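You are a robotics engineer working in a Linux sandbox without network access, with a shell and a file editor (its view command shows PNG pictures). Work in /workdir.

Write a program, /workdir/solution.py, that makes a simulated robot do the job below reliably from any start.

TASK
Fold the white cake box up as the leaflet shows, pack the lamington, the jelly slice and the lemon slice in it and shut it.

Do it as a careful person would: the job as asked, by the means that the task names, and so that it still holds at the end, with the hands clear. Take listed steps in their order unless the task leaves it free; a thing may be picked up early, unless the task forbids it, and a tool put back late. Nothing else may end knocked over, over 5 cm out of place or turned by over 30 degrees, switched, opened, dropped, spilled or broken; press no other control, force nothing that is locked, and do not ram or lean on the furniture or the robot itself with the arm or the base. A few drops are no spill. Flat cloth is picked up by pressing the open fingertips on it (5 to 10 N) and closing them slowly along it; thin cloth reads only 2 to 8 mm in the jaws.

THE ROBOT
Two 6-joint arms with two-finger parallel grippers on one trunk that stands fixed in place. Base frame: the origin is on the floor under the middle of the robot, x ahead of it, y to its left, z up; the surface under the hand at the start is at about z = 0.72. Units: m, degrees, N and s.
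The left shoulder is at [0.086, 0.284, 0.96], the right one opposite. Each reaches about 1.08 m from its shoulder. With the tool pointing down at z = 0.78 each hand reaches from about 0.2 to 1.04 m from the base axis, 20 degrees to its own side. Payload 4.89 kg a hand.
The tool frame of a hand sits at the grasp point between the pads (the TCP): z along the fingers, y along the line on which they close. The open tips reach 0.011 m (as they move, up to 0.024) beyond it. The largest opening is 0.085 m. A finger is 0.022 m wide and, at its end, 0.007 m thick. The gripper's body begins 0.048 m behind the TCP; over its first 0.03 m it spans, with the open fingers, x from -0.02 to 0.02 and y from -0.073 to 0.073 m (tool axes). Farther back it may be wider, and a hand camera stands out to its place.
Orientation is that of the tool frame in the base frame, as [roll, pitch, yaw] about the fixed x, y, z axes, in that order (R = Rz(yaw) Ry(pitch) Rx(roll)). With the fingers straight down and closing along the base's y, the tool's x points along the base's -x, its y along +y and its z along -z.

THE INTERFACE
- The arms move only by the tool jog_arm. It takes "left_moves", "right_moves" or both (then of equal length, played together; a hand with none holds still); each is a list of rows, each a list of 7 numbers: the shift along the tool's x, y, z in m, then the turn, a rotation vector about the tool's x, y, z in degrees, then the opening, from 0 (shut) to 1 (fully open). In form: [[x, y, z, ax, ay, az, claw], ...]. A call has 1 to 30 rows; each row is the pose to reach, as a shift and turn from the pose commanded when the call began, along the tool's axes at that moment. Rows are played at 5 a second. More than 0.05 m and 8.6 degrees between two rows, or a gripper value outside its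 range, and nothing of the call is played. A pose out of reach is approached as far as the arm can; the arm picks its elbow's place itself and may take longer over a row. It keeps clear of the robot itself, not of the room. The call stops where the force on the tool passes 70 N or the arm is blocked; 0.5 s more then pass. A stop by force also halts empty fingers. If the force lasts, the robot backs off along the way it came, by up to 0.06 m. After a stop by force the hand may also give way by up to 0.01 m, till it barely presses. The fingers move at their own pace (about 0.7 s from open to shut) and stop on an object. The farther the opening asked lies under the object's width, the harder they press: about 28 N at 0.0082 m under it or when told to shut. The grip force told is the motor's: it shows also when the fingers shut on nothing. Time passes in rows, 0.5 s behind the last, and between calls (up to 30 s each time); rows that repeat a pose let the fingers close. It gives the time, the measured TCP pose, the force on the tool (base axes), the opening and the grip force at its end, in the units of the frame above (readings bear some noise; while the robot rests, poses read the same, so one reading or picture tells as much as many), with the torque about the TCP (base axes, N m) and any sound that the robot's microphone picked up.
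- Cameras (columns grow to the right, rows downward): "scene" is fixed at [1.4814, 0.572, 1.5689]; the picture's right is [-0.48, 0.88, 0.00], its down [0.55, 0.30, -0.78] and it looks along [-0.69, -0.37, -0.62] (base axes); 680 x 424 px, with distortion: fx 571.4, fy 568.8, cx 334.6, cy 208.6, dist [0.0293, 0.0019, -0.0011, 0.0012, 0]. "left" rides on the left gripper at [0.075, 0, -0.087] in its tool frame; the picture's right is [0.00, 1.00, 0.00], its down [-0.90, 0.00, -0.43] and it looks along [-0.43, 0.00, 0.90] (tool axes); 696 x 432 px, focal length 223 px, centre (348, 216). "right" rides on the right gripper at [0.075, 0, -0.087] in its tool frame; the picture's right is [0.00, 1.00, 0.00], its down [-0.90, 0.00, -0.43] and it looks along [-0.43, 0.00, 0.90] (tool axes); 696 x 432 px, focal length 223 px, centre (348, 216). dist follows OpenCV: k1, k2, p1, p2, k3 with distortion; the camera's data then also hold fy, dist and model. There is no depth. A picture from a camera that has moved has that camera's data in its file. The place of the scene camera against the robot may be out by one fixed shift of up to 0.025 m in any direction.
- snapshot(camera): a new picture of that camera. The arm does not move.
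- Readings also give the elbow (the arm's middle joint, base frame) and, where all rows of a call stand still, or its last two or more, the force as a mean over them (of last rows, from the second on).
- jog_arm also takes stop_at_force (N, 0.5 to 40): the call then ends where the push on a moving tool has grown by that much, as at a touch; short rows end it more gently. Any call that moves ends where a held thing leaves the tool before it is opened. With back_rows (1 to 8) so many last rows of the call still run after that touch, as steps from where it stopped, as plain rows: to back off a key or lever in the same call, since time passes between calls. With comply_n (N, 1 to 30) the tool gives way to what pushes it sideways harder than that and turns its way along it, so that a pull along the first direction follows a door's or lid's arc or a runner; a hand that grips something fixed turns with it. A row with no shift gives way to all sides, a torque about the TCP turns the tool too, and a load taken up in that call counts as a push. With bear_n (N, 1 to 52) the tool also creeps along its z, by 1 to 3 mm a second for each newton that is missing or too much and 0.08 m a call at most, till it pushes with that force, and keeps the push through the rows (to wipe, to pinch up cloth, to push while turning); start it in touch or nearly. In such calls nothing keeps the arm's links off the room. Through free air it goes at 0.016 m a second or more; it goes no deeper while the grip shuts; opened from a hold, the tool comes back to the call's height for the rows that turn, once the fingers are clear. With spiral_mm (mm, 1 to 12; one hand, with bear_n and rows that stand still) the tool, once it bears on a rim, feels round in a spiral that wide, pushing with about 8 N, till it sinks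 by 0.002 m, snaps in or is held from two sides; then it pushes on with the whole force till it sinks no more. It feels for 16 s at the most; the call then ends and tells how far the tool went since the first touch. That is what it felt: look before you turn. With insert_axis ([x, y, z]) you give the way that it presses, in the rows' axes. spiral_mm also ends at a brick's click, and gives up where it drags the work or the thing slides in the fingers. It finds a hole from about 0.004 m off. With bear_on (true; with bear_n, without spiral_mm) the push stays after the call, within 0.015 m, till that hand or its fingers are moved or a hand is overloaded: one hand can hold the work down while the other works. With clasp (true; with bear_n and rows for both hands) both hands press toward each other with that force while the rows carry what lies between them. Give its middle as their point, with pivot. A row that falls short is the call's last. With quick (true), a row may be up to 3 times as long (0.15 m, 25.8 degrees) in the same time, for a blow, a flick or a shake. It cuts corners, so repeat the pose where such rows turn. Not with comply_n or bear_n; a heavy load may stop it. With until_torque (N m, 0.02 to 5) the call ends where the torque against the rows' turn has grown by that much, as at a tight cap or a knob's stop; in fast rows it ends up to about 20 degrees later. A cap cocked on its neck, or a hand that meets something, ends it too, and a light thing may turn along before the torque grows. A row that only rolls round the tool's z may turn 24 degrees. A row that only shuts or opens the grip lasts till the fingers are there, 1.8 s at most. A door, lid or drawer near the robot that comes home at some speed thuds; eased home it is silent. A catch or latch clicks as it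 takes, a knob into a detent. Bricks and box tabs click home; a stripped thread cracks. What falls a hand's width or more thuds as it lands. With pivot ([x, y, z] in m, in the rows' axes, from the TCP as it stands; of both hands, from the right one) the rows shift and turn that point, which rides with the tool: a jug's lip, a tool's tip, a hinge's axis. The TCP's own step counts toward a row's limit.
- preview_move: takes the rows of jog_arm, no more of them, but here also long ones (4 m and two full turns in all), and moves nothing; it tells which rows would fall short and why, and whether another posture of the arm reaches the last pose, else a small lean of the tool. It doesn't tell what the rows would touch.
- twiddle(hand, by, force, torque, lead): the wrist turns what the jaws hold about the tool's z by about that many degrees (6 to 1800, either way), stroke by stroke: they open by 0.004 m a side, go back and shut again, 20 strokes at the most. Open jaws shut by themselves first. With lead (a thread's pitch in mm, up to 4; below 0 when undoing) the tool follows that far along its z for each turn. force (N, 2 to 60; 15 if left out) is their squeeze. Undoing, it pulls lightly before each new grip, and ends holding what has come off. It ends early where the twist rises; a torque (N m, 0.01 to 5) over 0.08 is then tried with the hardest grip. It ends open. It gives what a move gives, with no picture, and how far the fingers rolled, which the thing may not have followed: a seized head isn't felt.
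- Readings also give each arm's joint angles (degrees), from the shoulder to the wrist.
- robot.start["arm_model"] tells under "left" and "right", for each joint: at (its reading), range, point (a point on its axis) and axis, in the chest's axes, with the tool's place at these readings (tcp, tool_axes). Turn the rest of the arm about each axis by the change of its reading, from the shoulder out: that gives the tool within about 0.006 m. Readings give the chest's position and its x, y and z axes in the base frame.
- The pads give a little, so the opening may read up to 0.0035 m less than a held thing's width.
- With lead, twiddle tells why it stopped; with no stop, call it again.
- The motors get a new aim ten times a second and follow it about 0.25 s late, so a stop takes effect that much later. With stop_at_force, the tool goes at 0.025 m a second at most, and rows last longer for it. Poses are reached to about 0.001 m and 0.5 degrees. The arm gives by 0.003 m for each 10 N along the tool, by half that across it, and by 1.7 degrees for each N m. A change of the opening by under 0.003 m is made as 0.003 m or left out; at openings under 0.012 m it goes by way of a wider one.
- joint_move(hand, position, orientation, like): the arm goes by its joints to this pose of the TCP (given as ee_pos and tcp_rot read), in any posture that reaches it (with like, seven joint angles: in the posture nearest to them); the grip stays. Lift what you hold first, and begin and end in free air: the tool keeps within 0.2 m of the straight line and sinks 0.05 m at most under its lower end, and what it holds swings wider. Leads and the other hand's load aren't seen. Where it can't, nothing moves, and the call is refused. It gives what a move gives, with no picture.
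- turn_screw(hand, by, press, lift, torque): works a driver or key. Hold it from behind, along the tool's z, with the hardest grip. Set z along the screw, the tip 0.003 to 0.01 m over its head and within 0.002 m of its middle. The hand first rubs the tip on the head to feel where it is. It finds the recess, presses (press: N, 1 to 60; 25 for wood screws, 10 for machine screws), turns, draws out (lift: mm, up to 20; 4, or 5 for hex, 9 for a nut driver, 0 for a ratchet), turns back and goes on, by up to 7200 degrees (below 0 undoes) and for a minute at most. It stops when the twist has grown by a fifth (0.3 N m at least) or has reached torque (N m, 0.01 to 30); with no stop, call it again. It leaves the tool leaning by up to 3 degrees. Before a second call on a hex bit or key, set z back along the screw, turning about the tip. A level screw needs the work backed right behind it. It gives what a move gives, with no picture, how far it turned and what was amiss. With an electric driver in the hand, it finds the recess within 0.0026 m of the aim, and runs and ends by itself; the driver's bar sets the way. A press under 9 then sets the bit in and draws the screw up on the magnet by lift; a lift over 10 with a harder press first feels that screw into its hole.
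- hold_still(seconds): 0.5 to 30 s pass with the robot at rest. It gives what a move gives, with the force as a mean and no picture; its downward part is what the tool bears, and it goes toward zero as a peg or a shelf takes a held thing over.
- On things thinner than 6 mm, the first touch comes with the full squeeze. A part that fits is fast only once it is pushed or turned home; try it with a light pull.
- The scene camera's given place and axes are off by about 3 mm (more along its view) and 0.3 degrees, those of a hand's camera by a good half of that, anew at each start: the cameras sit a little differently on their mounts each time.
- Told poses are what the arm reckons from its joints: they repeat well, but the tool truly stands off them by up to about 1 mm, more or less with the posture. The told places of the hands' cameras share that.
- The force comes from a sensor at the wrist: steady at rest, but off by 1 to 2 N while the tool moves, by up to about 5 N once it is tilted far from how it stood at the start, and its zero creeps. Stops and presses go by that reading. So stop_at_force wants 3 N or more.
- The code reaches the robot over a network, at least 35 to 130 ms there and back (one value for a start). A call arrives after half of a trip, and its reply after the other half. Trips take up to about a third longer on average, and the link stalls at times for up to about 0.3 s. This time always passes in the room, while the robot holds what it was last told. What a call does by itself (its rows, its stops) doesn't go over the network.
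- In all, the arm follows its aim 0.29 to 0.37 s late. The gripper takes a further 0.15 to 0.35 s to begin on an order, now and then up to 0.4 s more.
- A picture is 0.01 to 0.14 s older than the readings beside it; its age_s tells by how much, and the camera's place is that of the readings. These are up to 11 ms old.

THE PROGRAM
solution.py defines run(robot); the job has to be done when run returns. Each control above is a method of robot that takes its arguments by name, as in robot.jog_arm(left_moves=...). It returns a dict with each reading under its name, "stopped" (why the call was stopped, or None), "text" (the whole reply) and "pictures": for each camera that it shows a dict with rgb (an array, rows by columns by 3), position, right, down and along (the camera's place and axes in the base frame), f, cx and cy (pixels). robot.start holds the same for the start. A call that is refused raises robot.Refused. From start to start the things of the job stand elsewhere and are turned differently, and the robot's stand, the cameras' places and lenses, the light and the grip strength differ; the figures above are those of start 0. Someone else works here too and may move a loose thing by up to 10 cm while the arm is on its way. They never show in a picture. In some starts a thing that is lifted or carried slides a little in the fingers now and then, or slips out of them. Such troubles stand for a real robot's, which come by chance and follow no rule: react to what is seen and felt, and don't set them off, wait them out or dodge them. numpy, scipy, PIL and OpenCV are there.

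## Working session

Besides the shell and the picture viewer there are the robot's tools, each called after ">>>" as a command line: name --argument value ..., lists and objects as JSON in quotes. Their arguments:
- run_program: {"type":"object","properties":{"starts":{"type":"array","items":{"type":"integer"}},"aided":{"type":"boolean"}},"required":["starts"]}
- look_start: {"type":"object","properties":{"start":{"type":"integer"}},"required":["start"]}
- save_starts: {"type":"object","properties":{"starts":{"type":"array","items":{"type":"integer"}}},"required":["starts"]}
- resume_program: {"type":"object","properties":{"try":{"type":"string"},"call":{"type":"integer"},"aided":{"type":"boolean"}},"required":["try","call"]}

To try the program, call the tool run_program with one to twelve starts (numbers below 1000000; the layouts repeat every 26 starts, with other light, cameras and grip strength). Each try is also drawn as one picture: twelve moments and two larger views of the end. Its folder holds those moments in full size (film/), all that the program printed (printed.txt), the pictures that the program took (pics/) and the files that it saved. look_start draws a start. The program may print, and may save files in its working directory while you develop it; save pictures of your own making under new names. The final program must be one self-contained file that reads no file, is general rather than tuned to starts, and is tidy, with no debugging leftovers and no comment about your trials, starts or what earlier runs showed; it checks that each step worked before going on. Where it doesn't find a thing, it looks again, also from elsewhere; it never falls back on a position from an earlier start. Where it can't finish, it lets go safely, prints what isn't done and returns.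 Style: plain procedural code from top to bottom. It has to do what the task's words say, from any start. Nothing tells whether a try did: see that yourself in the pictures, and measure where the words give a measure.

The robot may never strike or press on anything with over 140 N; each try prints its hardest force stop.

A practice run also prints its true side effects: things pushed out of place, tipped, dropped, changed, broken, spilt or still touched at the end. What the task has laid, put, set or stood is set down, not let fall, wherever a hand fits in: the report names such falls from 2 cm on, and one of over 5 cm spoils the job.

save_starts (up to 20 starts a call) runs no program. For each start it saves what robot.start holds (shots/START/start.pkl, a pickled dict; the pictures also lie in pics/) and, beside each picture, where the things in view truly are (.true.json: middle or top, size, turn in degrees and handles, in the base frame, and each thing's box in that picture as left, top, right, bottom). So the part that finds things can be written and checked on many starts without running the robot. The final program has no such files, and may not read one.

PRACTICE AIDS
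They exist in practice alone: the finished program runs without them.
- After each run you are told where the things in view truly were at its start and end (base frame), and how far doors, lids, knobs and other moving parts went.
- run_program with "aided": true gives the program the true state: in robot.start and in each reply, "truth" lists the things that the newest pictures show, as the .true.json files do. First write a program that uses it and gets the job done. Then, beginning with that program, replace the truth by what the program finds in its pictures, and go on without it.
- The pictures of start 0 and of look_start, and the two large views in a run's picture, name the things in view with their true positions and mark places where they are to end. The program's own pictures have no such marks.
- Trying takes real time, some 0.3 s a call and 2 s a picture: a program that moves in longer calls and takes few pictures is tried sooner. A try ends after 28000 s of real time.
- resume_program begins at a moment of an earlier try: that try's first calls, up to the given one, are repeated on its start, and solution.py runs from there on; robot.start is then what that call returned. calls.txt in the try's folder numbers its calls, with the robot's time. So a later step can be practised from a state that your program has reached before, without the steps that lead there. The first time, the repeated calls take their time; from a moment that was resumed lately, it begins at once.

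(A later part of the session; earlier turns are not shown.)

```bash
cd /workdir && cat parts/c_box.py parts/d_eyes.py
```

```text
# ---------------------------------------------------------------- the box's shape

SIDE = {1: "left", -1: "right"}
END = {1: "front", -1: "back"}


def both_halves(half):
    return half + [(x, -y) for x, y in half[::-1]]


def blank_panels():
    """Each panel: its parent, a point of its crease, the bearing in which it lies, its outline."""
    rim, roll, hinge = HALF_X + WALL, HALF_X + WALL + TOP, -HALF_X - WALL
    tip, nose = roll + INNER, hinge - LID
    panels = {
        "floor": (None, (0, 0), 0, both_halves([(HALF_X, HALF_Y), (-HALF_X, HALF_Y)])),
        "front wall": ("floor", (HALF_X, 0), 0, both_halves([(rim, HALF_Y), (HALF_X, HALF_Y)])),
        "wall top": ("front wall", (rim, 0), 0, both_halves([(roll, 78), (rim, 78)])),
        "inner wall": ("wall top", (roll, 0), 0, both_halves(
            [(tip, 27), (tip + 3, 29), (tip + 3, 60), (tip, 62), (tip, 75.5), (roll, 78)])),
        "back wall": ("floor", (-HALF_X, 0), 180, both_halves([(-HALF_X, HALF_Y), (hinge, HALF_Y)])),
        "lid": ("back wall", (hinge, 0), 180, both_halves([(hinge, LID_HALF), (nose, LID_HALF)])),
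        "flap": ("lid", (nose, 0), 180, both_halves([(nose, 72), (nose - FLAP, 60)])),
    }
    for sy in SIDE:
        edge = HALF_Y + WALL - 0.7
        outline = [(EAR_X, HALF_Y), (EAR_X, edge), (-EAR_X, edge), (-EAR_X, HALF_Y)]
        panels[f"{SIDE[sy]} side"] = ("floor", (0, sy * HALF_Y), sy * 90, [(x, sy * y) for x, y in outline])
        outline = [(-145.5, LID_HALF), (-148, 87.5), (-158.5, 100), (-175.5, 111.3), (-194, 121), (-277, 121), (-293.8, LID_HALF)]
        panels[f"{SIDE[sy]} wing"] = ("lid", (-225, sy * LID_HALF), sy * 90, [(x, sy * y) for x, y in outline])
        for sx in END:
            outline = [(EAR_X, 85), (142, 85), (142, 121.7), (123, 131.7), (EAR_X, 131.7)]
            panels[f"{SIDE[sy]} {END[sx]} ear"] = (f"{SIDE[sy]} side", (sx * EAR_X, sy * 108), 90 - sx * 90,
                                                   [(sx * x, sy * y) for x, y in outline])
    return panels


PANELS = blank_panels()


def panel_frame(name, folds):
    """The turn and shift that take a panel from the flat blank to where these folds put it."""
    parent, crease, outward, _ = PANELS[name]
    if parent is None:
        return np.eye(3), np.zeros(3)
    turn = turn_about(np.cross(heading(outward), UP), folds.get(name, 0.0))
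    crease = np.array([*crease, CARD / 2])
    outer, shift = panel_frame(parent, folds)
    return outer @ turn, outer @ (crease - turn @ crease) + shift


def on_panel(name, points, folds, depth=CARD / 2):
    """Points (x, y) of the flat blank, on a folded panel; depth is 0 on its outer face."""
    turn, shift = panel_frame(name, folds)
    points = np.asarray(points, float)
    return np.concatenate([points, np.full((*points.shape[:-1], 1), depth)], -1) @ turn.T + shift


def panel_grid(name, pitch):
    """Points all over a flat panel and along its outline."""
    outline = np.array(PANELS[name][3], float)
    low, high = outline.min(0), outline.max(0)
    grid = np.mgrid[low[0]:high[0]:pitch, low[1]:high[1]:pitch].reshape(2, -1).T
    inside = [cv2.pointPolygonTest(outline.astype(np.float32), (float(x), float(y)), False) >= 0 for x, y in grid]
    rim = [np.linspace(a, b, int(np.linalg.norm(b - a) / pitch) + 2) for a, b in zip(outline, np.roll(outline, -1, 0))]
    return np.vstack([grid[inside], *rim])


PANEL_GRIDS = {name: panel_grid(name, 9.0) for name in PANELS}


def standing_card(*changes, only=PANELS):
    """A search tree of the card that stands up now, or will after each of these changes of its folds."""
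    points = np.vstack([on_panel(name, PANEL_GRIDS[name], {**S.folds, **change})
                        for change in ({}, *changes) for name in only])
    points = points[points[:, 2] > 10]
    return cKDTree(to_base(points)) if len(points) else None


def set_folds(folds):
    """Note how the creases stand, and so how high the hands must travel."""
    S.folds.update(folds)
    S.over = 75 + max(40, *(on_panel(name, PANELS[name][3], S.folds)[:, 2].max() for name in PANELS))


# ---------------------------------------------------------------- pictures

BLOOM = 0.45         # pixels by which a white face seems to outgrow its edge


def make_view(camera, picture):
    """A picture with its camera, a measure of how much each pixel looks like card, and a mask of the robot."""
    rgb = picture["rgb"].astype(np.float32)
    red, green, blue = cv2.split(cv2.GaussianBlur(rgb, (0, 0), 0.7))
    view = SimpleNamespace(
        camera=camera, rgb=rgb, position=1000 * np.array(picture["position"]),
        axes=np.array([picture["right"], picture["down"], picture["along"]]),
        focal=np.array([picture["f"], picture.get("fy", picture["f"])]), centre=np.array([picture["cx"], picture["cy"]]),
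        dist=picture.get("dist", [0.0] * 5), light=green + blue, pale=np.log((green + blue + 20) * (green + 10) / (red + 10)))
    view.free = ~robot_mask(view)
    grey = (red < 1.25 * green) & (blue > 0.68 * green) & (blue < 1.35 * green)
    view.white = np.where(grey & (green > 0.42 * np.percentile(green[view.free], 98)), 1, -1).astype(np.float32) * view.free
    return view


def robot_mask(view):
    height, width = view.light.shape
    pixels = np.stack(np.meshgrid(np.arange(2, width, 4), np.arange(2, height, 4)), -1)
    rays = np.concatenate([(pixels - view.centre) / view.focal, np.ones((*pixels.shape[:2], 1))], -1) @ view.axes
    rays /= np.linalg.norm(rays, axis=-1, keepdims=True)
    covered = np.zeros(rays.shape[:2], bool)
    for hand in HANDS:
        arm = arm_spheres(hand, S.pose[hand])
        first = HAND_SPHERES if hand == view.camera else 0
        centres, radii = arm.centres[0, first:] - view.position, arm.radii[first:] + (25 if view.camera == "scene" else 5)
        along = rays @ centres.T
        covered |= ((along > 0) & ((centres ** 2).sum(1) - along ** 2 < radii ** 2)).any(-1)
    covered = cv2.resize(covered.astype(np.uint8), (width, height), interpolation=cv2.INTER_NEAREST)
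    if view.camera != "scene":
        grip = S.pose[view.camera][6]
        notch, top = (0, -0.08) if view.camera == S.carrier else (max(0.3 * grip - 0.03, 0), 0.05)
        fingers = both_halves([(top + 2.2 * notch, 0), (top, notch), (top, 0.13 + 0.4 * grip), (0.83, 1.6), (1.2, 1.6)])
        cv2.fillPoly(covered, [(np.fliplr(fingers) * view.focal + view.centre).astype(np.int32)], 1)
    return covered > 0


def eye(view):
    """The camera's place and axes, corrected for the way it sits on its mount."""
    mount = S.mounts[view.camera]
    return view.position + mount[:3] @ view.axes, turn_about(mount[3:], 1).T @ view.axes


def project(view, points):
    """The pixels of points of the base frame; what lies behind the camera lands far outside the picture."""
    position, axes = eye(view)
    x, y, depth = np.moveaxis((points - position) @ axes.T, -1, 0)
    x, y = x / np.maximum(depth, 1.0), y / np.maximum(depth, 1.0)
    if any(view.dist):
        k1, k2, p1, p2, k3 = view.dist
        square = np.minimum(x * x + y * y, 2.0)
        radial = 1 + square * (k1 + square * (k2 + square * k3))
        x, y = x * radial + 2 * p1 * x * y + p2 * (square + 2 * x * x), y * radial + 2 * p2 * x * y + p1 * (square + 2 * y * y)
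    return np.stack([np.where(depth > 1.0, x, 50.0), y], -1) * view.focal + view.centre - 0.5


def sample(image, pixels):
    """The image's values at these pixels (rows of them), and zero outside it."""
    if not pixels.size:
        return np.zeros(pixels.shape[:-1] + image.shape[2:])
    return cv2.remap(np.asarray(image, np.float32), pixels.astype(np.float32), None, cv2.INTER_LINEAR)


def placed(points, places):
    """Points of a thing, for each of many places (x, y, yaw) of it on the table."""
    cos, sin = cosd(places[:, 2:]), sind(places[:, 2:])
    x, y, z = points.T
    return np.stack([places[:, :1] + cos * x - sin * y, places[:, 1:2] + sin * x + cos * y, S.table + z + 0 * cos], -1)


def place_grid(middle, reach, step):
    return np.stack(np.meshgrid(*[np.arange(-r, r + s / 2, s) + m for m, r, s in zip(middle, reach, step)]), -1).reshape(-1, 3)


def best_place(probes, places):
    """The place at which most probes agree; a probe is a view, an image of it, points of a thing and their weights."""
    score = np.zeros(len(places))
    for view, image, points, weights in probes:
        for k in range(0, len(places), 8000):
            score[k:k + 8000] += sample(image, project(view, placed(points, places[k:k + 8000]))) @ weights
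    return places[score.argmax()], score.max()


def fit_edges(views, shape, values, spread, searches=(12, 6, 4, 4)):
    """Adjust values (with this prior spread) till the white edges of a shape lie on those in the pictures.

    shape(values) gives a function that lists the edges for a view: points, outward steps and, if asked, which show.
    Gives the values and, for each view, which of its edge points show and which were found.
    """
    start, values, spread = np.array(values, float), np.array(values, float), np.array(spread, float)
    for search in searches:
        edges, found = shape(values), []
        for view in views:
            points, outward, shows = edges(view, True)
            pixels = project(view, points)
            normals = edge_normals(view, points, outward, pixels)
            offsets, seen = find_edges(view, pixels, normals, search, shows)
            slack = 1.2 + 1.2 * view.focal[0] / np.linalg.norm(points - view.position, axis=1)
            found.append(SimpleNamespace(pixels=pixels, normals=normals, offsets=offsets, slack=slack, shows=seen, hit=np.isfinite(offsets)))
        slopes = []
        for k, step in enumerate(0.02 * np.minimum(spread, 10)):
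            edges = shape(values + step * (np.arange(len(values)) == k))
            slopes.append(np.concatenate([((project(view, edges(view, False)[0][f.hit]) - f.pixels[f.hit]) * f.normals[f.hit]).sum(1)
                                          for view, f in zip(views, found)]) / step)
        slopes, offsets = np.transpose(slopes), np.concatenate([f.offsets[f.hit] for f in found])
        change = np.zeros(len(values))
        for scale in np.geomspace(search, max(search / 8, 1.0), 8):
            weights = 1 / (1 + ((offsets - slopes @ change) / scale) ** 2) ** 2
            normal = slopes.T @ (slopes * weights[:, None]) + np.diag(spread ** -2)
            change = np.linalg.solve(normal, slopes.T @ (weights * offsets) + (start - values) / spread ** 2)
        values += change
    shape(values)
    for f in found:
        f.hit = np.abs(np.nan_to_num(f.offsets, nan=np.inf)) < f.slack
    return values, found


def edge_normals(view, points, outward, pixels):
    """In the picture, the unit vectors that point out across edges; outward holds each edge's direction and its outside."""
    along = project(view, points + outward[:, 0]) - pixels
    normals = along[:, ::-1] * [1, -1] / np.maximum(np.linalg.norm(along, axis=1, keepdims=True), 1e-9)
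    return normals * np.sign(((project(view, points + outward[:, 1]) - pixels) * normals).sum(1, keepdims=True))


def find_edges(view, pixels, normals, search, shows):
    """How far along each normal the picture steps from card to something else (or NaN), and which could be looked at."""
    ticks = np.arange(-search - 3, search + 3.1, 0.5)
    line = pixels[:, None] + normals[:, None] * ticks[:, None]
    seen = shows & (sample(view.free, line[:, np.abs(ticks) <= 4]).min(1, initial=1) > 0.99)
    sideways = normals[:, None, ::-1] * [1.2, -1.2]
    pale, light = (sum(sample(image, line + k * sideways) for k in (-1, 0, 1)) / 3 for image in (view.pale, view.light))
    drop = (pale[:, :-4] - pale[:, 4:]) * (sample(view.free, line[:, 4:]) > 0.99)
    peak = (drop[:, 4:-4] * (1 - 0.5 * np.abs(ticks[6:-6]) / search)).argmax(1) + 6
    rows = np.arange(len(pixels))[:, None]
    around = peak[:, None] + np.arange(-4, 5)
    fall = np.maximum(light[rows, around - 1] - light[rows, around + 1], 0) ** 2 + 1e-6
    offsets = (fall * ticks[around]).sum(1) / fall.sum(1) - BLOOM
    return np.where(seen & (drop[rows[:, 0], peak - 2] > 0.15), offsets, np.nan), seen


# ---------------------------------------------------------------- seeing the box

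def outline_points(outline, pitch):
    """Points along an outline, each with the direction of its edge and the outward one."""
    outline = np.array(outline, float)
    turn = np.sign(cv2.contourArea(outline.astype(np.float32), oriented=True))
    rows = []
    for a, b in zip(outline, np.roll(outline, -1, 0)):
        length = np.linalg.norm(b - a)
        count, (x, y) = int(length / pitch), (b - a) / length
        rows += [[(*(a + (b - a) * (k + 1) / (count + 1)), 0), (x, y, 0), (turn * y, -turn * x, 0)] for k in range(count)]
    return np.array(rows)


def blank_chart():
    """The flat blank at a pixel per mm, each panel with its number, and the edge points of each panel."""
    chart = np.full((700, 700), -1, np.int32)
    for number, (_, _, _, outline) in enumerate(PANELS.values()):
        cv2.fillPoly(chart, [np.round(16 * (np.array(outline) + 350)).astype(np.int32)], number, shift=4)
    edges = {}
    for name, (_, _, _, outline) in PANELS.items():
        rows = outline_points(outline, 7.0)
        beyond = np.round(rows[:, 0] + 1.4 * rows[:, 2] + 350).astype(int)
        edges[name] = rows, chart[beyond[:, 1], beyond[:, 0]] >= 0
    return chart, edges


CHART, PANEL_EDGES = blank_chart()
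EDGE_CREASE = np.concatenate([crease for _, crease in PANEL_EDGES.values()])


def first_card(frames, position, points):
    """How far the first card lies along the lines from a place through points, as a share of their length."""
    nearest = np.full(len(points), np.inf)
    for number, (turn, shift) in enumerate(frames):
        origin, rays = (position - shift) @ turn, (points - position) @ turn
        for depth in (0, CARD):
            share = (depth - origin[2]) / np.where(np.abs(rays[:, 2]) < 1e-6, 1e-6, rays[:, 2])
            spot = np.clip(np.round(origin[:2] + share[:, None] * rays[:, :2] + 350), 0, 699).astype(int)
            nearest = np.where((share > 0) & (CHART[spot[:, 1], spot[:, 0]] == number), np.minimum(nearest, share), nearest)
    return nearest


def box_edges(place, folds):
    """The function that lists the edges of the box's white faces for a view."""
    frames = [(turn_about(UP, place[2]) @ turn, to_base(shift, place)) for turn, shift in (panel_frame(name, folds) for name in PANELS)]
    rows = np.concatenate([PANEL_EDGES[name][0] @ turn.T for name, (turn, _) in zip(PANELS, frames)])
    counts = [len(PANEL_EDGES[name][0]) for name in PANELS]
    normal = np.repeat([turn[:, 2] for turn, _ in frames], counts, 0)
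    middle = rows[:, 0] + np.repeat([shift for _, shift in frames], counts, 0) + normal * CARD / 2

    def edges(view, test):
        position = eye(view)[0]
        distance = np.linalg.norm(position - middle, axis=1, keepdims=True)
        sight = (position - middle) / distance
        facing = (sight * normal).sum(1, keepdims=True)
        across = np.cross(rows[:, 1], sight)
        across *= np.sign((across * rows[:, 2]).sum(1, keepdims=True)) / np.linalg.norm(across, axis=1, keepdims=True)
        points = middle + CARD / 2 * np.where(EDGE_CREASE[:, None], across, normal * np.sign(facing))
        if not test:
            return points, None, None
        pixel = distance / view.focal[0]
        open_view = first_card(frames, position, points - 1.5 * across) > 1 - 5 / np.maximum(np.abs(facing[:, 0]), 0.3) / distance[:, 0]
        behind = first_card(frames, position, points + (1 + 1.5 * pixel) * across)
        rim = ~EDGE_CREASE & (CARD * (sight * rows[:, 2]).sum(1) > 0.9 * pixel[:, 0]) & (behind > 0.98)
        return points, np.stack([rows[:, 1], across], 1), open_view & (np.abs(facing[:, 0]) > 0.12) & (np.isinf(behind) | rim)
    return edges


def box_probes(views, gap):
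    """Probes for the box as it is thought to stand: card just inside its outline, none just outside."""
    edges, probes = box_edges(S.box, S.folds), []
    for view in views:
        points, outward, shows = edges(view, True)
        points, across = points[shows][::3], outward[shows][::3, 1]
        probes.append((view, view.white, to_box(np.vstack([points - gap * across, points + gap * across])), np.repeat([1, -1], len(points))))
    return probes


def blank_probes(views, gap):
    """Probes for the flat blank, this far inside and outside its outline."""
    rows = np.concatenate([rows for rows, _ in PANEL_EDGES.values()])[~EDGE_CREASE][::4]
    points = np.vstack([rows[:, 0] - gap * rows[:, 2], rows[:, 0] + gap * rows[:, 2]]) + CARD * UP
    on_card = CHART[(points[:, 1] + 350).astype(int), (points[:, 0] + 350).astype(int).clip(0)] >= 0
    return [(view, view.white, points, np.where(on_card, 1 / on_card.mean(), -1 / (1 - on_card.mean()))) for view in views]


def search_blank(views):
    """The place of the flat blank, anywhere before the robot; end for end it looks much alike, so both ways are tried."""
    place, _ = best_place(blank_probes(views, 18), place_grid((675, 0, 0), (400, 475, 176), (25, 25, 8)))
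    turned = (*to_base((NOSE_X - FLAP + HALF_X + WALL + TOP + INNER, 0, 0), place)[:2], place[2] + 180)
    places = np.vstack([place_grid(middle, (40, 40, 8), (5, 5, 1)) for middle in (place, turned)])
    return best_place(blank_probes(views, 8), places)[0]


def swinging(panel):
    """Which edge points move when this panel is folded."""
    before, after = (np.concatenate([on_panel(name, rows[:, 0, :2], {**S.folds, panel: fold}) for name, (rows, _) in PANEL_EDGES.items()])
                     for fold in (0, 10))
    return np.linalg.norm(after - before, axis=1) > 3


def share_found(found, meant=True):
    """Of the edge points that should show, or some of them: the share that was found, and their number."""
    shows = sum(np.sum(f.shows & meant) for f in found)
    return sum(np.sum(f.hit & meant) for f in found) / max(shows, 1), shows


def calibrate(views):
    """Fit the flat blank's place and the mounts of the cameras to pictures from many sides."""
    def shape(values):
        S.box, S.mounts = values[:3], dict(zip(CAMERAS, values[3:].reshape(3, 6)))
        return box_edges(S.box, S.folds)

    spread = [30, 30, 10] + [1.5, 1.5, 2, 0.15, 0.15, 0.15] * 2 + [15, 15, 15, 0.3, 0.3, 0.3]
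    return fit_edges(views, shape, [*S.box] + [0] * 18, spread, (16, 10, 6, 4, 4))[1]


def fit_box(views, searches):
    """Fit the box's place and the folds of the panels that stand free."""
    names = [name for name, fold in S.folds.items() if abs(fold) > 2 and not (name in TRAY and is_done("front wall"))]

    def shape(values):
        S.box = values[:3]
        S.folds.update(zip(names, values[3:]))
        return box_edges(S.box, S.folds)

    return fit_edges(views, shape, [*S.box, *(S.folds[name] for name in names)], [3, 3, 1] + [3] * len(names), searches)[1]


def support(views, change):
    """How well the pictures agree with the box after this change of its folds."""
    edges, total = box_edges(S.box, {**S.folds, **change}), 0.0
    for view in views:
        points, outward, shows = edges(view, True)
        pixels = project(view, points)
        offsets, seen = find_edges(view, pixels, edge_normals(view, points, outward, pixels), 4, shows)
        total += np.nansum(np.maximum(1 - (offsets / 3.5) ** 2, 0)) - 0.4 * seen.sum()
    return total
```

```bash
cd /workdir && cat parts/d_things.py parts/d_view.py
```

```text
# ---------------------------------------------------------------- seeing the other things

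# Length, width and height of the blocks on the table.
BLOCKS = {"lamington": (70, 38, 26), "jelly slice": (70, 38, 25), "lemon slice": (70, 38, 23), "board": (100, 240, 10)}
CAKES = list(BLOCKS)[:3]
BOARD_TOP = BLOCKS["board"][2]
# The leaflet leans back; in its frame x is the way that it faces.
LEAFLET = np.array([[96, 210, 2], [96, -210, 2], [-38, -210, 265], [-38, 210, 265]], float)


def tints(view, blur=0.7):
    """For each pixel: red over green and green over blue, both as logarithms."""
    red, green, blue = cv2.split(np.log(cv2.GaussianBlur(view.rgb, (0, 0), blur) + 5))
    return red - green, green - blue


def likeness(name, view):
    """For each pixel, from 0 to 1, how much it looks like this block."""
    red, yellow = tints(view)
    if name == "lamington":
        level = np.log(view.light + 20)
        speckle = cv2.medianBlur(np.abs(level - cv2.GaussianBlur(level, (0, 0), 2.5)), 5)
        like = np.clip(speckle / 0.06, 0, 1) * np.clip((0.62 - np.add(*tints(view, 1.2))) / 0.25, 0, 1)
    else:
        like = {"jelly slice": (red - 2 * yellow + 0.1) / 0.9, "lemon slice": (yellow - red - 0.15) / 0.3,
                "board": (yellow - red + 0.2) / 0.25}[name]
    return np.where(view.free, np.clip(like, 0, 1), 0.2)


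def block_probes(name, views, base, gap, near=None):
    """Probes just inside and outside a block's outline; near a known place they allow for the sides that show."""
    length, width, height = BLOCKS[name]
    rows = outline_points(both_halves([(length / 2, width / 2), (-length / 2, width / 2)]), 2 + gap)
    edge, out = rows[:, 0] + (base + height) * UP, rows[:, 2]
    probes = []
    for view in views:
        rim = edge.copy()
        if near is not None:
            rim[((to_box(eye(view)[0], near) - edge) * out).sum(1) > 0, 2] = base
        probes.append((view, likeness(name, view), np.vstack([edge - gap * out, rim + gap * out]), np.repeat([1, -1], len(edge)) / len(edge)))
    return probes


def search_block(name, views, base, middle, reach):
    """The place of a block that stands at this height within reach of a point, and how plainly the best view shows it."""
    places = place_grid((*middle[:2], 0), (reach, reach, 82.5), (10, 10, 15))
    place, _ = best_place(block_probes(name, views, base, 9), places[on_table(places[:, :2]) > -20])
    for gap, span, step in ((5, (12, 12, 15), (3, 3, 3)), (1.2, (4, 4, 4), (0.5, 0.5, 1))):
        place, _ = best_place(block_probes(name, views, base, gap, place), place_grid(place, span, step))
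    return place, max(best_place([probe], place[None])[1] for probe in block_probes(name, views, base, 6, place))


def leaflet_edges(place):
    """The function that lists the edges of the leaflet for a view."""
    corners = to_base(LEAFLET, place)
    share = np.linspace(0.04, 0.96, 24)[:, None]
    points = np.vstack([a + (b - a) * share for a, b in zip(corners, np.roll(corners, -1, 0))])
    along = np.repeat(np.roll(corners, -1, 0) - corners, len(share), 0)
    along /= np.linalg.norm(along, axis=1, keepdims=True)
    outward = np.stack([along, -np.roll(along, -len(share), 0)], 1)
    return lambda view, test: (points, outward, np.ones(len(points), bool))


def search_leaflet(views):
    """The place of the leaflet: the one white sheet of its size besides the blank."""
    points, outward, _ = leaflet_edges((0, 0, 0))(None, True)
    points, outward = to_box(points[::3], (0, 0, 0)), outward[::3, 1]
    points = np.vstack([points - 60 * outward, points - 20 * outward, points + 25 * outward])
    probes = [(view, view.white, points, np.repeat([0.5, 0.5, -1], len(outward))) for view in views]
    places = place_grid((800, 0, 0), (450, 600, 175), (25, 25, 10))
    place, _ = best_place(probes, places[on_table(places[:, :2]) > 0])
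    place, _ = best_place(probes, place_grid(place, (30, 30, 10), (6, 6, 2)))
    place, found = fit_edges(views, leaflet_edges, place, (20, 20, 8))
    return place, sum(f.hit.sum() for f in found)


def find_table(views):
    """The near right and far left corners of the table's top, which has the colour that lies round the blank."""
    cells = place_grid((800, 0, 0), (700, 900, 0), (10, 10, 1)).reshape(-1, 141, 3) + [0, 0, S.table]
    hues = []
    for view in views:
        pixels = project(view, cells)
        red, yellow = (sample(tint, pixels) for tint in tints(view, 1.5))
        hues.append(np.where((sample(view.free, pixels) > 0.99) & (red + yellow > 0.35), np.arctan2(yellow, red), np.nan))
    hues = np.array(hues)
    by_blank = np.linalg.norm(cells - to_base((0, 0, 0)), axis=2) < 250
    votes = np.nansum(np.sign(0.22 - np.abs(hues - np.nanmedian(hues[:, by_blank]))), 0)
    parts, _ = ndimage.label(ndimage.binary_opening(votes > 0, iterations=3))
    top = np.ma.array(cells[..., :2], mask=np.repeat(~np.isin(parts, parts[by_blank & (parts > 0)])[..., None], 2, 2))
    return np.array([[np.ma.median(end(top[..., k], 1 - k)) for k in (0, 1)] for end in (np.ma.min, np.ma.max)])


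def on_table(points):
    """How far each point lies inside the table's edges."""
    return np.minimum(points[..., :2] - S.corners[0], S.corners[1] - points[..., :2]).min(-1)


def block_top(name):
    """Points all over the top of a block."""
    length, width, height = BLOCKS[name]
    return np.mgrid[-length / 2:length / 2:11j, -width / 2:width / 2:complex(width // 9 + 1), :1].reshape(3, -1).T + height * UP


def note_obstacles():
    """Search trees of the leaflet with its stand, and of the board with the cakes that lie about."""
    share = np.linspace(0, 1, 22)[:, None]
    sheet = np.vstack([np.linspace(a, b, 30) for a, b in zip(LEAFLET[0] * share + LEAFLET[3] * (1 - share),
                                                             LEAFLET[1] * share + LEAFLET[2] * (1 - share))])
    S.obstacles = {"leaflet": cKDTree(to_base(np.vstack([sheet, sheet[::3] * [1.4, 1, 0] - [38, 0, 0]]), S.leaflet))}
    for name, (place, base) in S.blocks.items():
        if name not in S.packed:
            S.obstacles[name] = cKDTree(to_base(block_top(name) + base * UP, place))


# ---------------------------------------------------------------- looking

# Poses (x, y, yaw, lean_x) of the left hand high over the table, which the right one mirrors; a second round if need be.
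SURVEYS = ([(450, 260, 180, 0), (620, 260, 90, 0), (620, 260, 270, 0), (760, 230, 180, -15)],
           [(450, 200, 90, 0), (560, 380, 225, 0), (700, 170, 135, -10), (760, 330, 90, -15)])
# A hand's camera in the frame of its tool.
CAMERA_AT = np.array([75.0, 0, -87])
CAMERA_AXES = np.array([[0, 1, 0], [-0.9, 0, -0.43], [-0.43, 0, 0.9]])


def look(cameras):
    """New views from these cameras, with the leaflet masked out, since it is as white as the box."""
    views = [make_view(camera, S.robot.snapshot(camera=camera)["pictures"][camera]) for camera in cameras]
    for view in views:
        pixels = project(view, S.obstacles["leaflet"].data) if S.obstacles else np.zeros((0, 2))
        pixels = pixels[np.abs(pixels).max(1, initial=0) < 3000].astype(np.int32)
        if len(pixels):
            view.free &= cv2.fillConvexPoly(np.zeros(view.free.shape, np.uint8), cv2.convexHull(pixels), 1) == 0
            view.white *= view.free
    return views


def viewpoint(hand, target, yaw):
    """A pose with this yaw from which the hand sees the target from close by, with the other hand parked; or None."""
    toward = heading(bearing(S.arm[hand].base - target))
    aside = arm_spheres(other(hand), parked(other(hand)))
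    for lean, back in itertools.product((0, 12, 24, 36, 48), (0, 60)):
        pose = np.array([0, 0, 0, yaw, *(lean * toward[:2]), 0.0])
        pose[:3] = target + back * toward - tool_axes(pose) @ [35, 0, 160]
        arm = arm_spheres(hand, raised(pose, S.over))
        if min(room_clearance(arm)[0], mutual_clearance(arm, aside)[0]) > 20:
            return raised(pose, S.over)
    return None


def go_round(target, hands, turns):
    """Bring these hands in turn to places round the target, and name the hand each time that it is there."""
    for hand in hands:
        for turn in turns:
            pose = viewpoint(hand, target, 180 + turn)
            if pose is not None:
                travel({hand: pose, other(hand): parked(other(hand))})
                yield hand


def nearer_first(point):
    return HANDS if point[1] > 0 else HANDS[::-1]


def survey():
    """Find the blank, the table's edges, the leaflet, the board and the cakes; give the views that showed them."""
    glide([{hand: raised([*S.pose[hand][:6], 0], 340) for hand in HANDS}])
    for poses in SURVEYS * 2:
        views = []
        for x, y, yaw, lean in poses:
            glide([{hand: [x, side * y, S.table + 340, side * yaw, lean, 0, 0] for hand, side in zip(HANDS, (1, -1))}])
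            views += look(HANDS)
        glide([{hand: parked(hand) for hand in HANDS}])
        views += look(["scene"])
        S.box = search_blank(views)
        share, count = share_found(calibrate(views))
        if share < 0.7 or count < 200:
            continue
        S.corners = find_table(views)
        S.leaflet, edges = search_leaflet(views)
        board, plain = search_block("board", views, 0, (750, 0), 450)
        cakes = {name: search_block(name, views, BOARD_TOP, board, 220) for name in CAKES}
        note("survey", share, count, edges, plain, [round(score, 2) for _, score in cakes.values()], S.box, S.leaflet, S.corners.T.tolist())
        if edges > 100 and min(plain, *(score for _, score in cakes.values())) > 0.6:
            S.blocks = {"board": (board, 0), **{name: (place, BOARD_TOP) for name, (place, _) in cakes.items()}}
            note_obstacles()
            return views
    raise Failed("the blank, the leaflet and the cakes were not all found")


def calibrate_close(views):
    """Learn how the hand cameras sit from these views of the blank and close ones, leaving out those from before it was moved."""
    for hand in go_round(to_base((-40, 0, 0)), HANDS, (-90, 0, 90)):
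        before, view = S.box, look([hand])
        if not place_box(view):
            continue
        views = (views if apart(before, S.box) < 8 else []) + view
    if {view.camera for view in views} < set(HANDS) or len(views) < 4:
        return False
    travel({hand: parked(hand) for hand in HANDS})
    return share_found(calibrate(views + look(["scene"])))[0] > 0.75


def place_box(views, panel=None):
    """Update the box's place and folds from these views, if they show it plainly, and how this panel has come to stand."""
    box, folds = S.box, dict(S.folds)
    for reach in (0, 130):
        if reach:
            place, _ = best_place(box_probes(views, 10), place_grid(box, (reach, reach, 32), (8, 8, 4)))
            S.box, _ = best_place(box_probes(views, 4), place_grid(place, (10, 10, 4), (2, 2, 1)))
        found, plain = fit_box(views, (10, 6, 4)), True
        lead = own_share = own_count = 0
        if panel:
            outcomes = sorted(((support(views, outcome), outcome) for outcome in STEPS[panel].outcomes), key=lambda entry: -entry[0])
            score, best = outcomes[0]
            lead = score - next(score for score, rival in outcomes if abs(rival[panel] - best[panel]) > 13)
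            S.folds.update(best)
            found = fit_box(views, (6, 4, 4))
            own_share, own_count = share_found(found, swinging(panel))
            plain = lead > 2.5 and (own_share > 0.65 and own_count >= 5 or best in (TRAY, SHUT))
        share, count = share_found(found)
        report(views, panel, reach, share, count, own_share, own_count, lead)
        if share > 0.68 and count >= 25 and plain:
            set_folds({})
            return True
        S.box, S.folds = box, dict(folds)
    return False


def see_box(cameras, panel=None):
    return place_box(look(cameras), panel)


def viewpoints(panel):
    """Hands and poses from which the box and the swing of this panel would show best, unlike each other."""
    fold, own = max(S.folds.get(panel, 0), 16), swinging(panel)
    shapes = [box_edges(S.box, {**S.folds, panel: fold - less}) for less in (4, 16)]
    middle, found = on_panel(panel, PANELS[panel][3], S.folds).mean(0) * [1, 1, 0], []
    for hand, yaw, x, y in itertools.product(HANDS, (0, 90, 180, 270), (-110, 0, 110), (-110, 0, 110)):
        pose = viewpoint(hand, to_base(middle + [x, y, 0]), S.box[2] + yaw)
        if pose is None:
            continue
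        axes = tool_axes(pose)
        view = SimpleNamespace(camera=hand, position=pose[:3] + axes @ CAMERA_AT, axes=CAMERA_AXES @ axes.T,
                               focal=np.full(2, 223.0), centre=np.zeros(2), dist=[0])
        (points, outward, shows), (swung, _, still_shows) = (edges(view, True) for edges in shapes)
        pixels = project(view, points)
        shows &= still_shows & (np.abs(pixels - [0, -100]) < [320, 100]).all(1)
        swing = np.abs(((project(view, swung) - pixels) * edge_normals(view, points, outward, pixels)).sum(1))
        way = np.linalg.norm((unwound(hand, pose)[0] - S.pose[hand])[:4] * [1, 1, 1, 4])
        found.append(SimpleNamespace(hand=hand, pose=pose, position=view.position, swing=swing[shows & own].clip(max=25).sum(),
                                     ease=min(shows.sum() / 250, 0.5) - way / 5000))
    while found:
        ample = 1 + 0.7 * max(entry.swing for entry in found)
        best = max(found, key=lambda entry: min(entry.swing / ample, 1) + entry.ease)
        found = [entry for entry in found if np.linalg.norm(entry.position - best.position) > 80]
        yield best.hand, best.pose


def find_box(panel=None):
    """See the box, and this panel of it, from one place after another."""
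    for hand, pose in itertools.islice(viewpoints(panel or "floor"), 5):
        travel({hand: pose, other(hand): parked(other(hand))})
        if see_box([hand], panel) or see_box([hand, "scene"], panel):
            return
    raise Failed(f"the box's {panel or 'place'} could not be made out")


def base_at(place):
    """The height of what a cake at this place stands on."""
    if np.abs(to_box([*place[:2], 0])[:2]).max() < HALF_Y - 10:
        return CARD
    on_board = np.all(np.abs(to_box([*place[:2], 0], S.blocks["board"][0])[:2]) < np.divide(BLOCKS["board"][:2], 2))
    return BOARD_TOP if on_board else 0


def place_block(name, views, reach, plain=0.75):
    """Update the place of a cake or the board from these views, if they show it plainly."""
    old, base = S.blocks[name]
    place, score = search_block(name, views, base, old, reach)
    if name in CAKES and base_at(place) != base:
        base = base_at(place)
        place, score = search_block(name, views, base, place, 20)
    report_cake(views, name, place, base, score)
    if score > plain:
        S.blocks[name] = np.array([*place[:2], old[2] + (place[2] - old[2] + 90) % 180 - 90]), base
        note_obstacles()
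    return score > plain


def see_cake(name, cameras, reach=130, plain=0.75):
    return place_block(name, look(cameras), reach, plain)


def find_cake(name):
    """Look for a cake round its last place, then over the board and the box."""
    for place in (S.blocks[name][0], S.blocks["board"][0], S.box):
        for hand in go_round(to_base((0, 0, 0), place), nearer_first(place)[:1], (0, 90, -90)):
            if see_cake(name, [hand, "scene"], 400):
                return
    raise Failed(f"the {name} was not found")


def find_cakes():
    """See anew where the board and the cakes that are still to be packed lie."""
    board = S.blocks["board"][0]
    views = [view for hand in go_round(to_base((0, 0, 0), board), nearer_first(board)[:1], (90, -90)) for view in look([hand])]
    travel({hand: parked(hand) for hand in HANDS})
    views += look(["scene"])
    place_block("board", views, 150, 0.6)
    for name in CAKES:
        if name not in S.packed and not place_block(name, views, 200):
            find_cake(name)
```

```bash
cd /workdir && cat parts/e_fold.py
```

```text
# ---------------------------------------------------------------- one hand holds, the other works

def presses(spots):
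    """Ways to press on one of these spots (cost, x, y) of the card: the cost, and the pose with its way out."""
    leans = [(0, way) for way in range(0, 180, 45)] + [(lean, way) for lean in (12, 22, 32) for way in range(0, 360, 45)]
    rows = np.array([(cost + 0.15 * lean, x, y, CARD + 0.2 * lean, way + flip, *(lean * heading(way)))
                     for cost, x, y in spots for lean, way in leans for flip in (0, 180)])
    poses = pose_at(rows[:, 1:4], rows[:, 4], rows[:, 5:])
    return rows[:, 0], np.stack([poses, raised(poses, 90)], 1)


def usable_holds(hand, holds, card):
    """The holds that this hand has room for, the best first, with the spheres of its arm."""
    costs, poses = holds
    arm = arm_spheres(hand, poses.reshape(-1, 7))
    room = np.minimum(room_clearance(arm), clearance(arm, card) + 10).reshape(len(poses), -1).min(1).clip(max=25)
    order = [k for k in np.argsort(costs - room) if room[k] > 3]
    return costs[order], room[order], poses[order, 0], arm.centres[::poses.shape[1]][order]


def gaps(arm, others):
    """The room between an arm in all of its poses and each of many standing arms."""
    middle = others.mean((0, 1))
    a, b = (arm.centres - middle).reshape(-1, 3).astype(np.float32), (others - middle).reshape(-1, 3).astype(np.float32)
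    distance = np.sqrt(np.maximum((a * a).sum(1)[:, None] + (b * b).sum(1) - 2 * a @ b.T, 0))
    nearest = (distance - np.tile(arm.radii, len(arm.centres)).astype(np.float32)[:, None]).min(0)
    return (nearest.reshape(len(others), -1) - arm.radii).min(1)


def approachable(goals):
    """Whether one of the hands can come straight over its pose from its parking place while the other is over its own."""
    above = {hand: unwound(hand, overhead(hand, pose, S.over))[0] for hand, pose in goals.items()}
    ways = {hand: arm_spheres(hand, np.linspace(parked(hand, S.over), above[hand], 12)[:-1]) for hand in HANDS}
    return any(mutual_clearance(ways[hand], arm_spheres(other(hand), above[other(hand)])).min() > 0 for hand in HANDS)


def choose_hands(job, enough=np.inf):
    """Share out a job (ways to work, holds, card to keep off) for the most room, or just enough; None if there is none."""
    ways, holds, card = job
    best = None
    for worker in HANDS:
        usable = None
        for cost, style, path in ways:
            poses = filled([raised(path[0], S.over), *path], 40, 30)
            arm = arm_spheres(worker, poses[np.linspace(0, len(poses) - 1, min(len(poses), 16)).astype(int)])
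            own_room = min(path_clearance(arm).min(), 25)
            if own_room <= 0 or own_room < enough < np.inf:
                continue
            costs, rooms, poses, spheres = usable = usable or usable_holds(other(worker), holds, card)
            for k in range(0, len(costs), 16):
                part = slice(k, k + 16)
                room = np.minimum(rooms[part], own_room)
                if best and (room - costs[part]).max() - cost <= best.score and enough == np.inf:
                    continue
                room = np.minimum(room, gaps(arm, spheres[part]))
                score = np.where(room > 0, room - (costs[part] + cost if enough == np.inf else 0), -np.inf)
                hold = poses[part][score.argmax()]
                if score.max() > (best.score if best else -np.inf) and approachable({worker: path[0], other(worker): hold}):
                    best = SimpleNamespace(score=score.max(), worker=worker, holder=other(worker), style=style, start=path[0], hold=hold)
                if best and best.score >= enough:
                    return best
    return best


def press(hand, pose, push):
    """Come down on the card at this pose and keep bearing on it; tell whether it was there."""
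    if stroke(hand, [pose + [0, 0, 5, 0, 0, 0, 0]], stop_at_force=8):
        return False
    if not stroke(hand, [pose - [0, 0, 6, 0, 0, 0, 0]], step=2.0, stop_at_force=4):
        return False
    down = tool_axes(S.pose[hand]).T @ -UP
    play({hand: [S.pose[hand]] * 4}, bear_n=push, bear_on=True, insert_axis=down.tolist())
    S.holding = hand
    return True


def let_go():
    """Lift the holding hand off the card."""
    if S.holding:
        hand, S.holding = S.holding, None
        stroke(hand, [S.pose[hand] + [0, 0, rise, 0, 0, 0, 0] for rise in (10, 16, 30)], step=8.0)
        S.pose[hand] = measured_pose(hand)


def set_up(name, push):
    """Bring the hands to the job on a panel, with one of them holding the box down; give the other and its style."""
    for _ in range(4):
        choice, planned = make_room(name), S.box
        note(name, "choice", round(choice.score), choice.worker, choice.style, "hold", to_box(choice.hold[:3]).round(), (choice.hold[3] - S.box[2]).round(), choice.hold[4:6].round())
        travel({choice.holder: raised(choice.hold, 105), choice.worker: raised(choice.start, S.over)})
        if not see_box(HANDS):
            find_box()
        elif apart(planned, S.box) < 10:
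            hold = shifted(choice.hold, planned, S.box)
            stroke(choice.holder, [raised(hold, 105)])
            if press(choice.holder, hold, push) and see_box([choice.worker]) and apart(planned, S.box) < 12:
                return choice.worker, choice.style
            let_go()
    raise Failed("the box could not be held down")


def finish(name, folds):
    """Lift both hands off the box and see how the panel stays."""
    let_go()
    set_folds(folds)
    glide([{hand: overhead(hand, S.pose[hand], S.over) for hand in HANDS}])
    find_box(name)


def dwell(seconds):
    S.last = S.robot.hold_still(seconds=seconds)
    trace()


# ---------------------------------------------------------------- raising a flat panel

JAW = 85.0          # the widest opening
FINGER = 12.0       # thickness of a finger with the block behind its pad

# Card springs back by about two fifths, so each crease is bent well past the angle that it is to keep.
# For each panel: its width, the angle to bend it to, the seconds to keep it there, and where to hold the blank.
FLAT = {"flap": (FLAP, 122, 3, [(0, -185, 0), (2, -200, 0), (1, -185, 25), (1, -185, -25), (3, -150, 0)])}
for sy in SIDE:
    FLAT[f"{SIDE[sy]} side"] = (WALL, 152, 5, [(0, 0, -sy * 45), (2, 0, -sy * 30), (3, 30, -sy * 45), (3, -30, -sy * 45)])
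    FLAT[f"{SIDE[sy]} wing"] = (WING, 161, 5, [(0, -225, -sy * 40), (2, -225, -sy * 25), (1, -195, -sy * 40), (1, -255, -sy * 40)])


def further(name):
    """How much further than usual to bend a panel that has sprung back too far."""
    fold = S.folds.get(name, 0)
    return min((STEPS[name].after[name] - fold) / 0.6, 7) if fold > 45 else 0


def pad_poses(name, skew, along=0.0):
    """A maker of poses for work across the crease of a panel, with the fingers closing across it.

    It takes the distance out from the crease and the height of the lower edge of the outer finger's pad,
    the gap between the pads, and the outward lean of the wrist.
    """
    _, crease, outward, _ = PANELS[name]

    def pad(distance, height, gap=66.0, lean=3.5):
        point = np.array([*crease, height]) + distance * heading(outward) + along * heading(outward + 90)
        return pose_at(point, outward + skew, lean * heading(outward), gap / JAW, (0, gap / 2 * sind(skew)))
    return pad


def lift_edge(hand, name, width, skew, squeeze=15.0, clear=6.0):
    """Press the pad on the edge of a flat panel, lift it by friction till its crease takes a set, and get under it.

    The box gives way to the push a little, so its place is taken anew from where the pad feels the edge.
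    """
    pad, out = pad_poses(name, skew), heading(PANELS[name][2])
    for _ in range(3):
        glide([{hand: pad(width + clear, 9)}])
        if not stroke(hand, [pad(width + clear, -5)], step=2.0, stop_at_force=3):
            raise Failed("no table under the lifting hand")
        low = fingertip(hand, (0, 33 * sind(skew)))[2] - 0.4
        rest = force(hand) @ out
        reach = width - squeeze / 2.8
        for _ in range(3):
            stroke(hand, [pad(reach, low)] * 2, step=2.5)
            missing = squeeze - (force(hand) @ out - rest)
            note("  edge", low, reach - width, fingertip(hand, (0, 33 * sind(skew))), force(hand))
            if abs(missing) < 3.0:
                break
            reach -= np.clip(missing / 2.6, -3, 4)
        slid = (fingertip(hand, (0, 33 * sind(skew))) - [*PANELS[name][1], 0]) @ out - width + 1.0
        stroke(hand, [pad(reach * cosd(a), low + (width + reach) / 2 * sind(a)) for a in np.linspace(0, 40, 7)])
        held = force(hand) @ out - rest > 3.0
        S.box = np.array([*to_base(np.clip(slid, -6, 1) * out)[:2], S.box[2]])
        note("  lifted", held, slid, force(hand), truth_folds())
        stroke(hand, [pad(width + 1, width * 0.62), pad(width + 8, width * 0.45), pad(width + 8, 9)], step=8.0)
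        if held:
            return
    raise Failed(f"the edge of the {name} slipped off the pad")


def bend_paths(name, skew, lean):
    """The ways of a pad that takes a panel at its lifted edge and pushes it over, and comes away again."""
    width, angle = FLAT[name][0], FLAT[name][1] + further(name)
    pad, below = pad_poses(name, skew), width * 0.2
    path = [pad(width + 6, 1.8)]
    for a in (14, 25, 37, 50, 63, 76):
        tilt = np.interp(a, [30, 80], [3.5, lean])
        height = max(1.8, CARD / 2 * (1 - cosd(a)) + width * sind(a) - below)
        on_edge = width * cosd(a) + CARD / 2 * sind(a) - below * np.tan(np.radians(tilt)) - 1.0
        on_face = (height - CARD / 2) / np.tan(np.radians(a)) + CARD / 2 / sind(a)
        path.append(pad(max(on_edge, on_face), height, np.interp(a, [35, 80], [66, 32]), tilt))
    radius = width - below
    path += [pad(radius * cosd(a) + CARD / 2 * sind(a), CARD / 2 * (1 - cosd(a)) + radius * sind(a), 32, lean)
             for a in np.linspace(90, angle, 7)]
    return path, [*path[:6:-1], pad(25, width - 8, 60, lean), pad(28, width + 25, 60, lean)]


def flat_job(name):
    ways = [(0.1 * abs(lean - 12), (skew, lean), sum(bend_paths(name, skew, lean), []))
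            for lean in (12, 4, 20) for skew in (90, -90)]
    return ways, presses(FLAT[name][3]), standing_card({name: 90}, {name: FLAT[name][1]})


def fold_flat_panel(name):
    """Raise a panel that lies on the table and keep it bent well past upright, so that it stays standing."""
    width, _, seconds, _ = FLAT[name]
    hand, (skew, lean) = set_up(name, 35)
    if S.folds.get(name, 0) < 12:
        lift_edge(hand, name, width, skew)
    over, away = bend_paths(name, skew, lean)
    stroke(hand, over)
    dwell(seconds)
    note("  pushed", force(hand), truth_folds())
    stroke(hand, away, step=12.0)
    finish(name, STEPS[name].after)


# ---------------------------------------------------------------- the ears

EARS = {f"{SIDE[sy]} {END[sx]} ear": (sx, sy) for sx in END for sy in SIDE}


def ear_paths(name, yaw, lean):
    """The fingertip's way round the crease of an ear, from outside till the ear is bent far in, and its way out."""
    sx, sy = EARS[name]
    stand = S.folds[f"{SIDE[sy]} side"]
    centre = np.array([sx * EAR_X, sy * (HALF_Y + 12 / np.tan(np.radians(stand))), 13.0])
    path = []
    for a in np.linspace(S.folds.get(name, 0.0) - 18, (158 if sx > 0 else 162) + further(name), 13):
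        along, ahead = np.array([sx * cosd(a), -sy * sind(a), 0]), np.array([-sx * sind(a), -sy * cosd(a), 0])
        skew = bearing(ahead) - yaw
        tip = centre + 42 * along - (CARD / 2 + 11 * abs(cosd(skew)) + FINGER * abs(sind(skew))) * ahead
        if not path:
            path.append(pose_at(tip - 18 * ahead, yaw, -lean * ahead))
        path.append(pose_at(tip, yaw, -lean * ahead))
    return path, [*path[-2:-9:-1], raised(path[-8], 110)]


def ear_job(name):
    sx, sy = EARS[name]
    ways = [(cost + yaw % 90 / 30, (yaw, lean), sum(ear_paths(name, yaw, lean), []))
            for cost, lean in ((0, 12), (4, 4)) for yaw in range(0, 360, 45)]
    spots = [(0, -sx * x, -sy * y) for x, y in ((30, 30), (40, 0), (0, 35), (45, 40), (-20, 45), (50, -30))]
    return ways, presses(spots), standing_card({name: 90})


def fold_ear(name):
    hand, style = set_up(name, 25)
    inward, away = ear_paths(name, *style)
    glide([{hand: inward[0]}])
    stroke(hand, inward, step=7.0)
    dwell(4)
    note("  ear", force(hand), truth_folds())
    stroke(hand, away, step=10.0)
    finish(name, STEPS[name].after)


# ---------------------------------------------------------------- the front wall

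# How the creases stand once the tabs hold the front together, and how they may stand if these do not.
TRAY = {"front wall": 90, "wall top": 84, "inner wall": 96, "left side": 90, "right side": 90, "left front ear": 90, "right front ear": 90}
UNROLLED = [dict(zip(TRAY, (wall, top, inner, 84, 84, 86, 86)))
            for wall in range(0, 70, 10) for top, inner in ((0, 0), (10, 10), (40, 10), (83, 9), (80, 25), (75, 38), (75, 52))]


def on_inner_wall(wall, top, inner, radius):
    """A point of the inner wall's outer face at these folds, as distance from the front crease and height."""
    folds = {"front wall": wall, "wall top": top, "inner wall": inner}
    x, _, z = on_panel("inner wall", (HALF_X + WALL + TOP + radius, 0), folds, 0)
    return np.array([x - HALF_X, z])


def roll_paths(skew):
    """The ways of the fingers that crease the front wall's top, raise the wall, turn the inner wall down and pinch it home."""
    pad, wall = pad_poses("front wall", skew), S.folds.get("front wall", 0)
    crease = [pad(WALL + TOP + INNER + 6, 1.8)]
    crease += [pad(*on_inner_wall(*folds, INNER) - [2, 8.5]) for folds in
               ((0, 8, 6), (6, 13, 9), (12, 21, 12), (17, 32, 13), (18, 45, 14), (15, 60, 14))]
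    crease += [pad(*on_inner_wall(*folds, radius)) for *folds, radius in
               ((9, 78, 14, 42), (3, 98, 14, 41), (0, 118, 14, 39), (0, 138, 14, 37), (0, 150, 14, 37))]
    rise = [pad(56 * cosd(wall) + 9 + wall / 10, max(1.8, 56 * sind(wall) - 15), min(72 + wall / 4, JAW))]
    rise += [pad(*row) for fold, *row in ((14, 52.3, 2, 72, 3), (25, 49, 12, 72, 3), (37, 43.5, 22, 76, 5), (46, 35, 31.5, 80, 12),
                                          (58, 26.5, 39.5, 82, 22), (72, 16.5, 45, 82, 33), (86, 6.4, 47, 82, 42)) if fold > wall]
    rise += [pad(5, 47, 54, 42)] * 3
    for fold, lean in ((-35, 39), (-20, 29), (-5, 18), (15, 6), (30, 0), (45, 0)):
        distance, height = on_inner_wall(90, 90, fold, 37)
        rise.append(pad(2, height - (2 - distance) * np.tan(np.radians(lean)), (2 - distance) / cosd(lean), lean))
    # The tips go below the inner wall's end before they close, or they would hold its tabs down on the floor.
    pinch = [pad(2 + min(0, gap - 10) / 2, height, gap, 0) for height, gap in
             ((20, 42), (12, 42), (6, 41), (6, 35), (6, 29), (6.3, 25), (6.8, 21), (7.4, 17), (8, 13), (8.6, 9), (9, 0)) for _ in range(3)]
    return crease, rise, pinch


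def roll_job(name):
    ways = [(0, skew, sum(roll_paths(skew), [])) for skew in (90, -90)]
    return ways, presses([(0, -50, 0), (2, -35, 0), (1, -45, 20), (1, -45, -20), (2, -40, 40), (2, -40, -40)]), standing_card()


def roll_front_wall(name):
    """Raise the front wall and roll the inner wall down over the ears, till its tabs click into the floor."""
    def show(tag):
        note(tag, fingertip(hand, (0, S.last[hand + "_width"] * 500 * sind(skew))), force(hand), round(S.last[hand + "_width"] * 1000), truth_folds())

    hand, skew = set_up(name, 35)
    pad = pad_poses(name, skew)
    if S.folds.get("wall top", 0) < 60:
        lift_edge(hand, "inner wall", INNER, skew)
        crease = roll_paths(skew)[0]
        stroke(hand, crease)
        dwell(3)
        stroke(hand, [*crease[:6:-1], pad(WALL + 30, 35), pad(WALL + 25, 12)], step=12.0)
        show("  creased")
    else:
        behind = roll_paths(skew)[1][0]
        glide([{hand: raised(behind, S.over)}, {hand: behind}], speed=20.0)
    if S.folds.get(name, 0) < 12:
        lift_edge(hand, name, WALL + CARD / 2, skew, squeeze=13.0, clear=13.0)
    _, rise, pinch = roll_paths(skew)
    stroke(hand, rise, step=4.0)
    show("  roll")
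    for _ in range(3):
        for k in range(0, len(pinch), 6):
            stroke(hand, pinch[k:k + 6], step=4.0)
            show("  pinch")
        home = gap_of(hand) < 12
        if home:
            break
        stroke(hand, [pinch[6]] * 4)
    stroke(hand, [pad(-3, 5, 0, 0)] * 2 + [pad(11.6, 17, 30, 0)] * 3 if home else [pad(45, 30, JAW, 0)])
    stroke(hand, [raised(S.pose[hand], 100)], step=10.0)
    finish(name, TRAY if home else {name: 50, "wall top": 75, "inner wall": 38})
```

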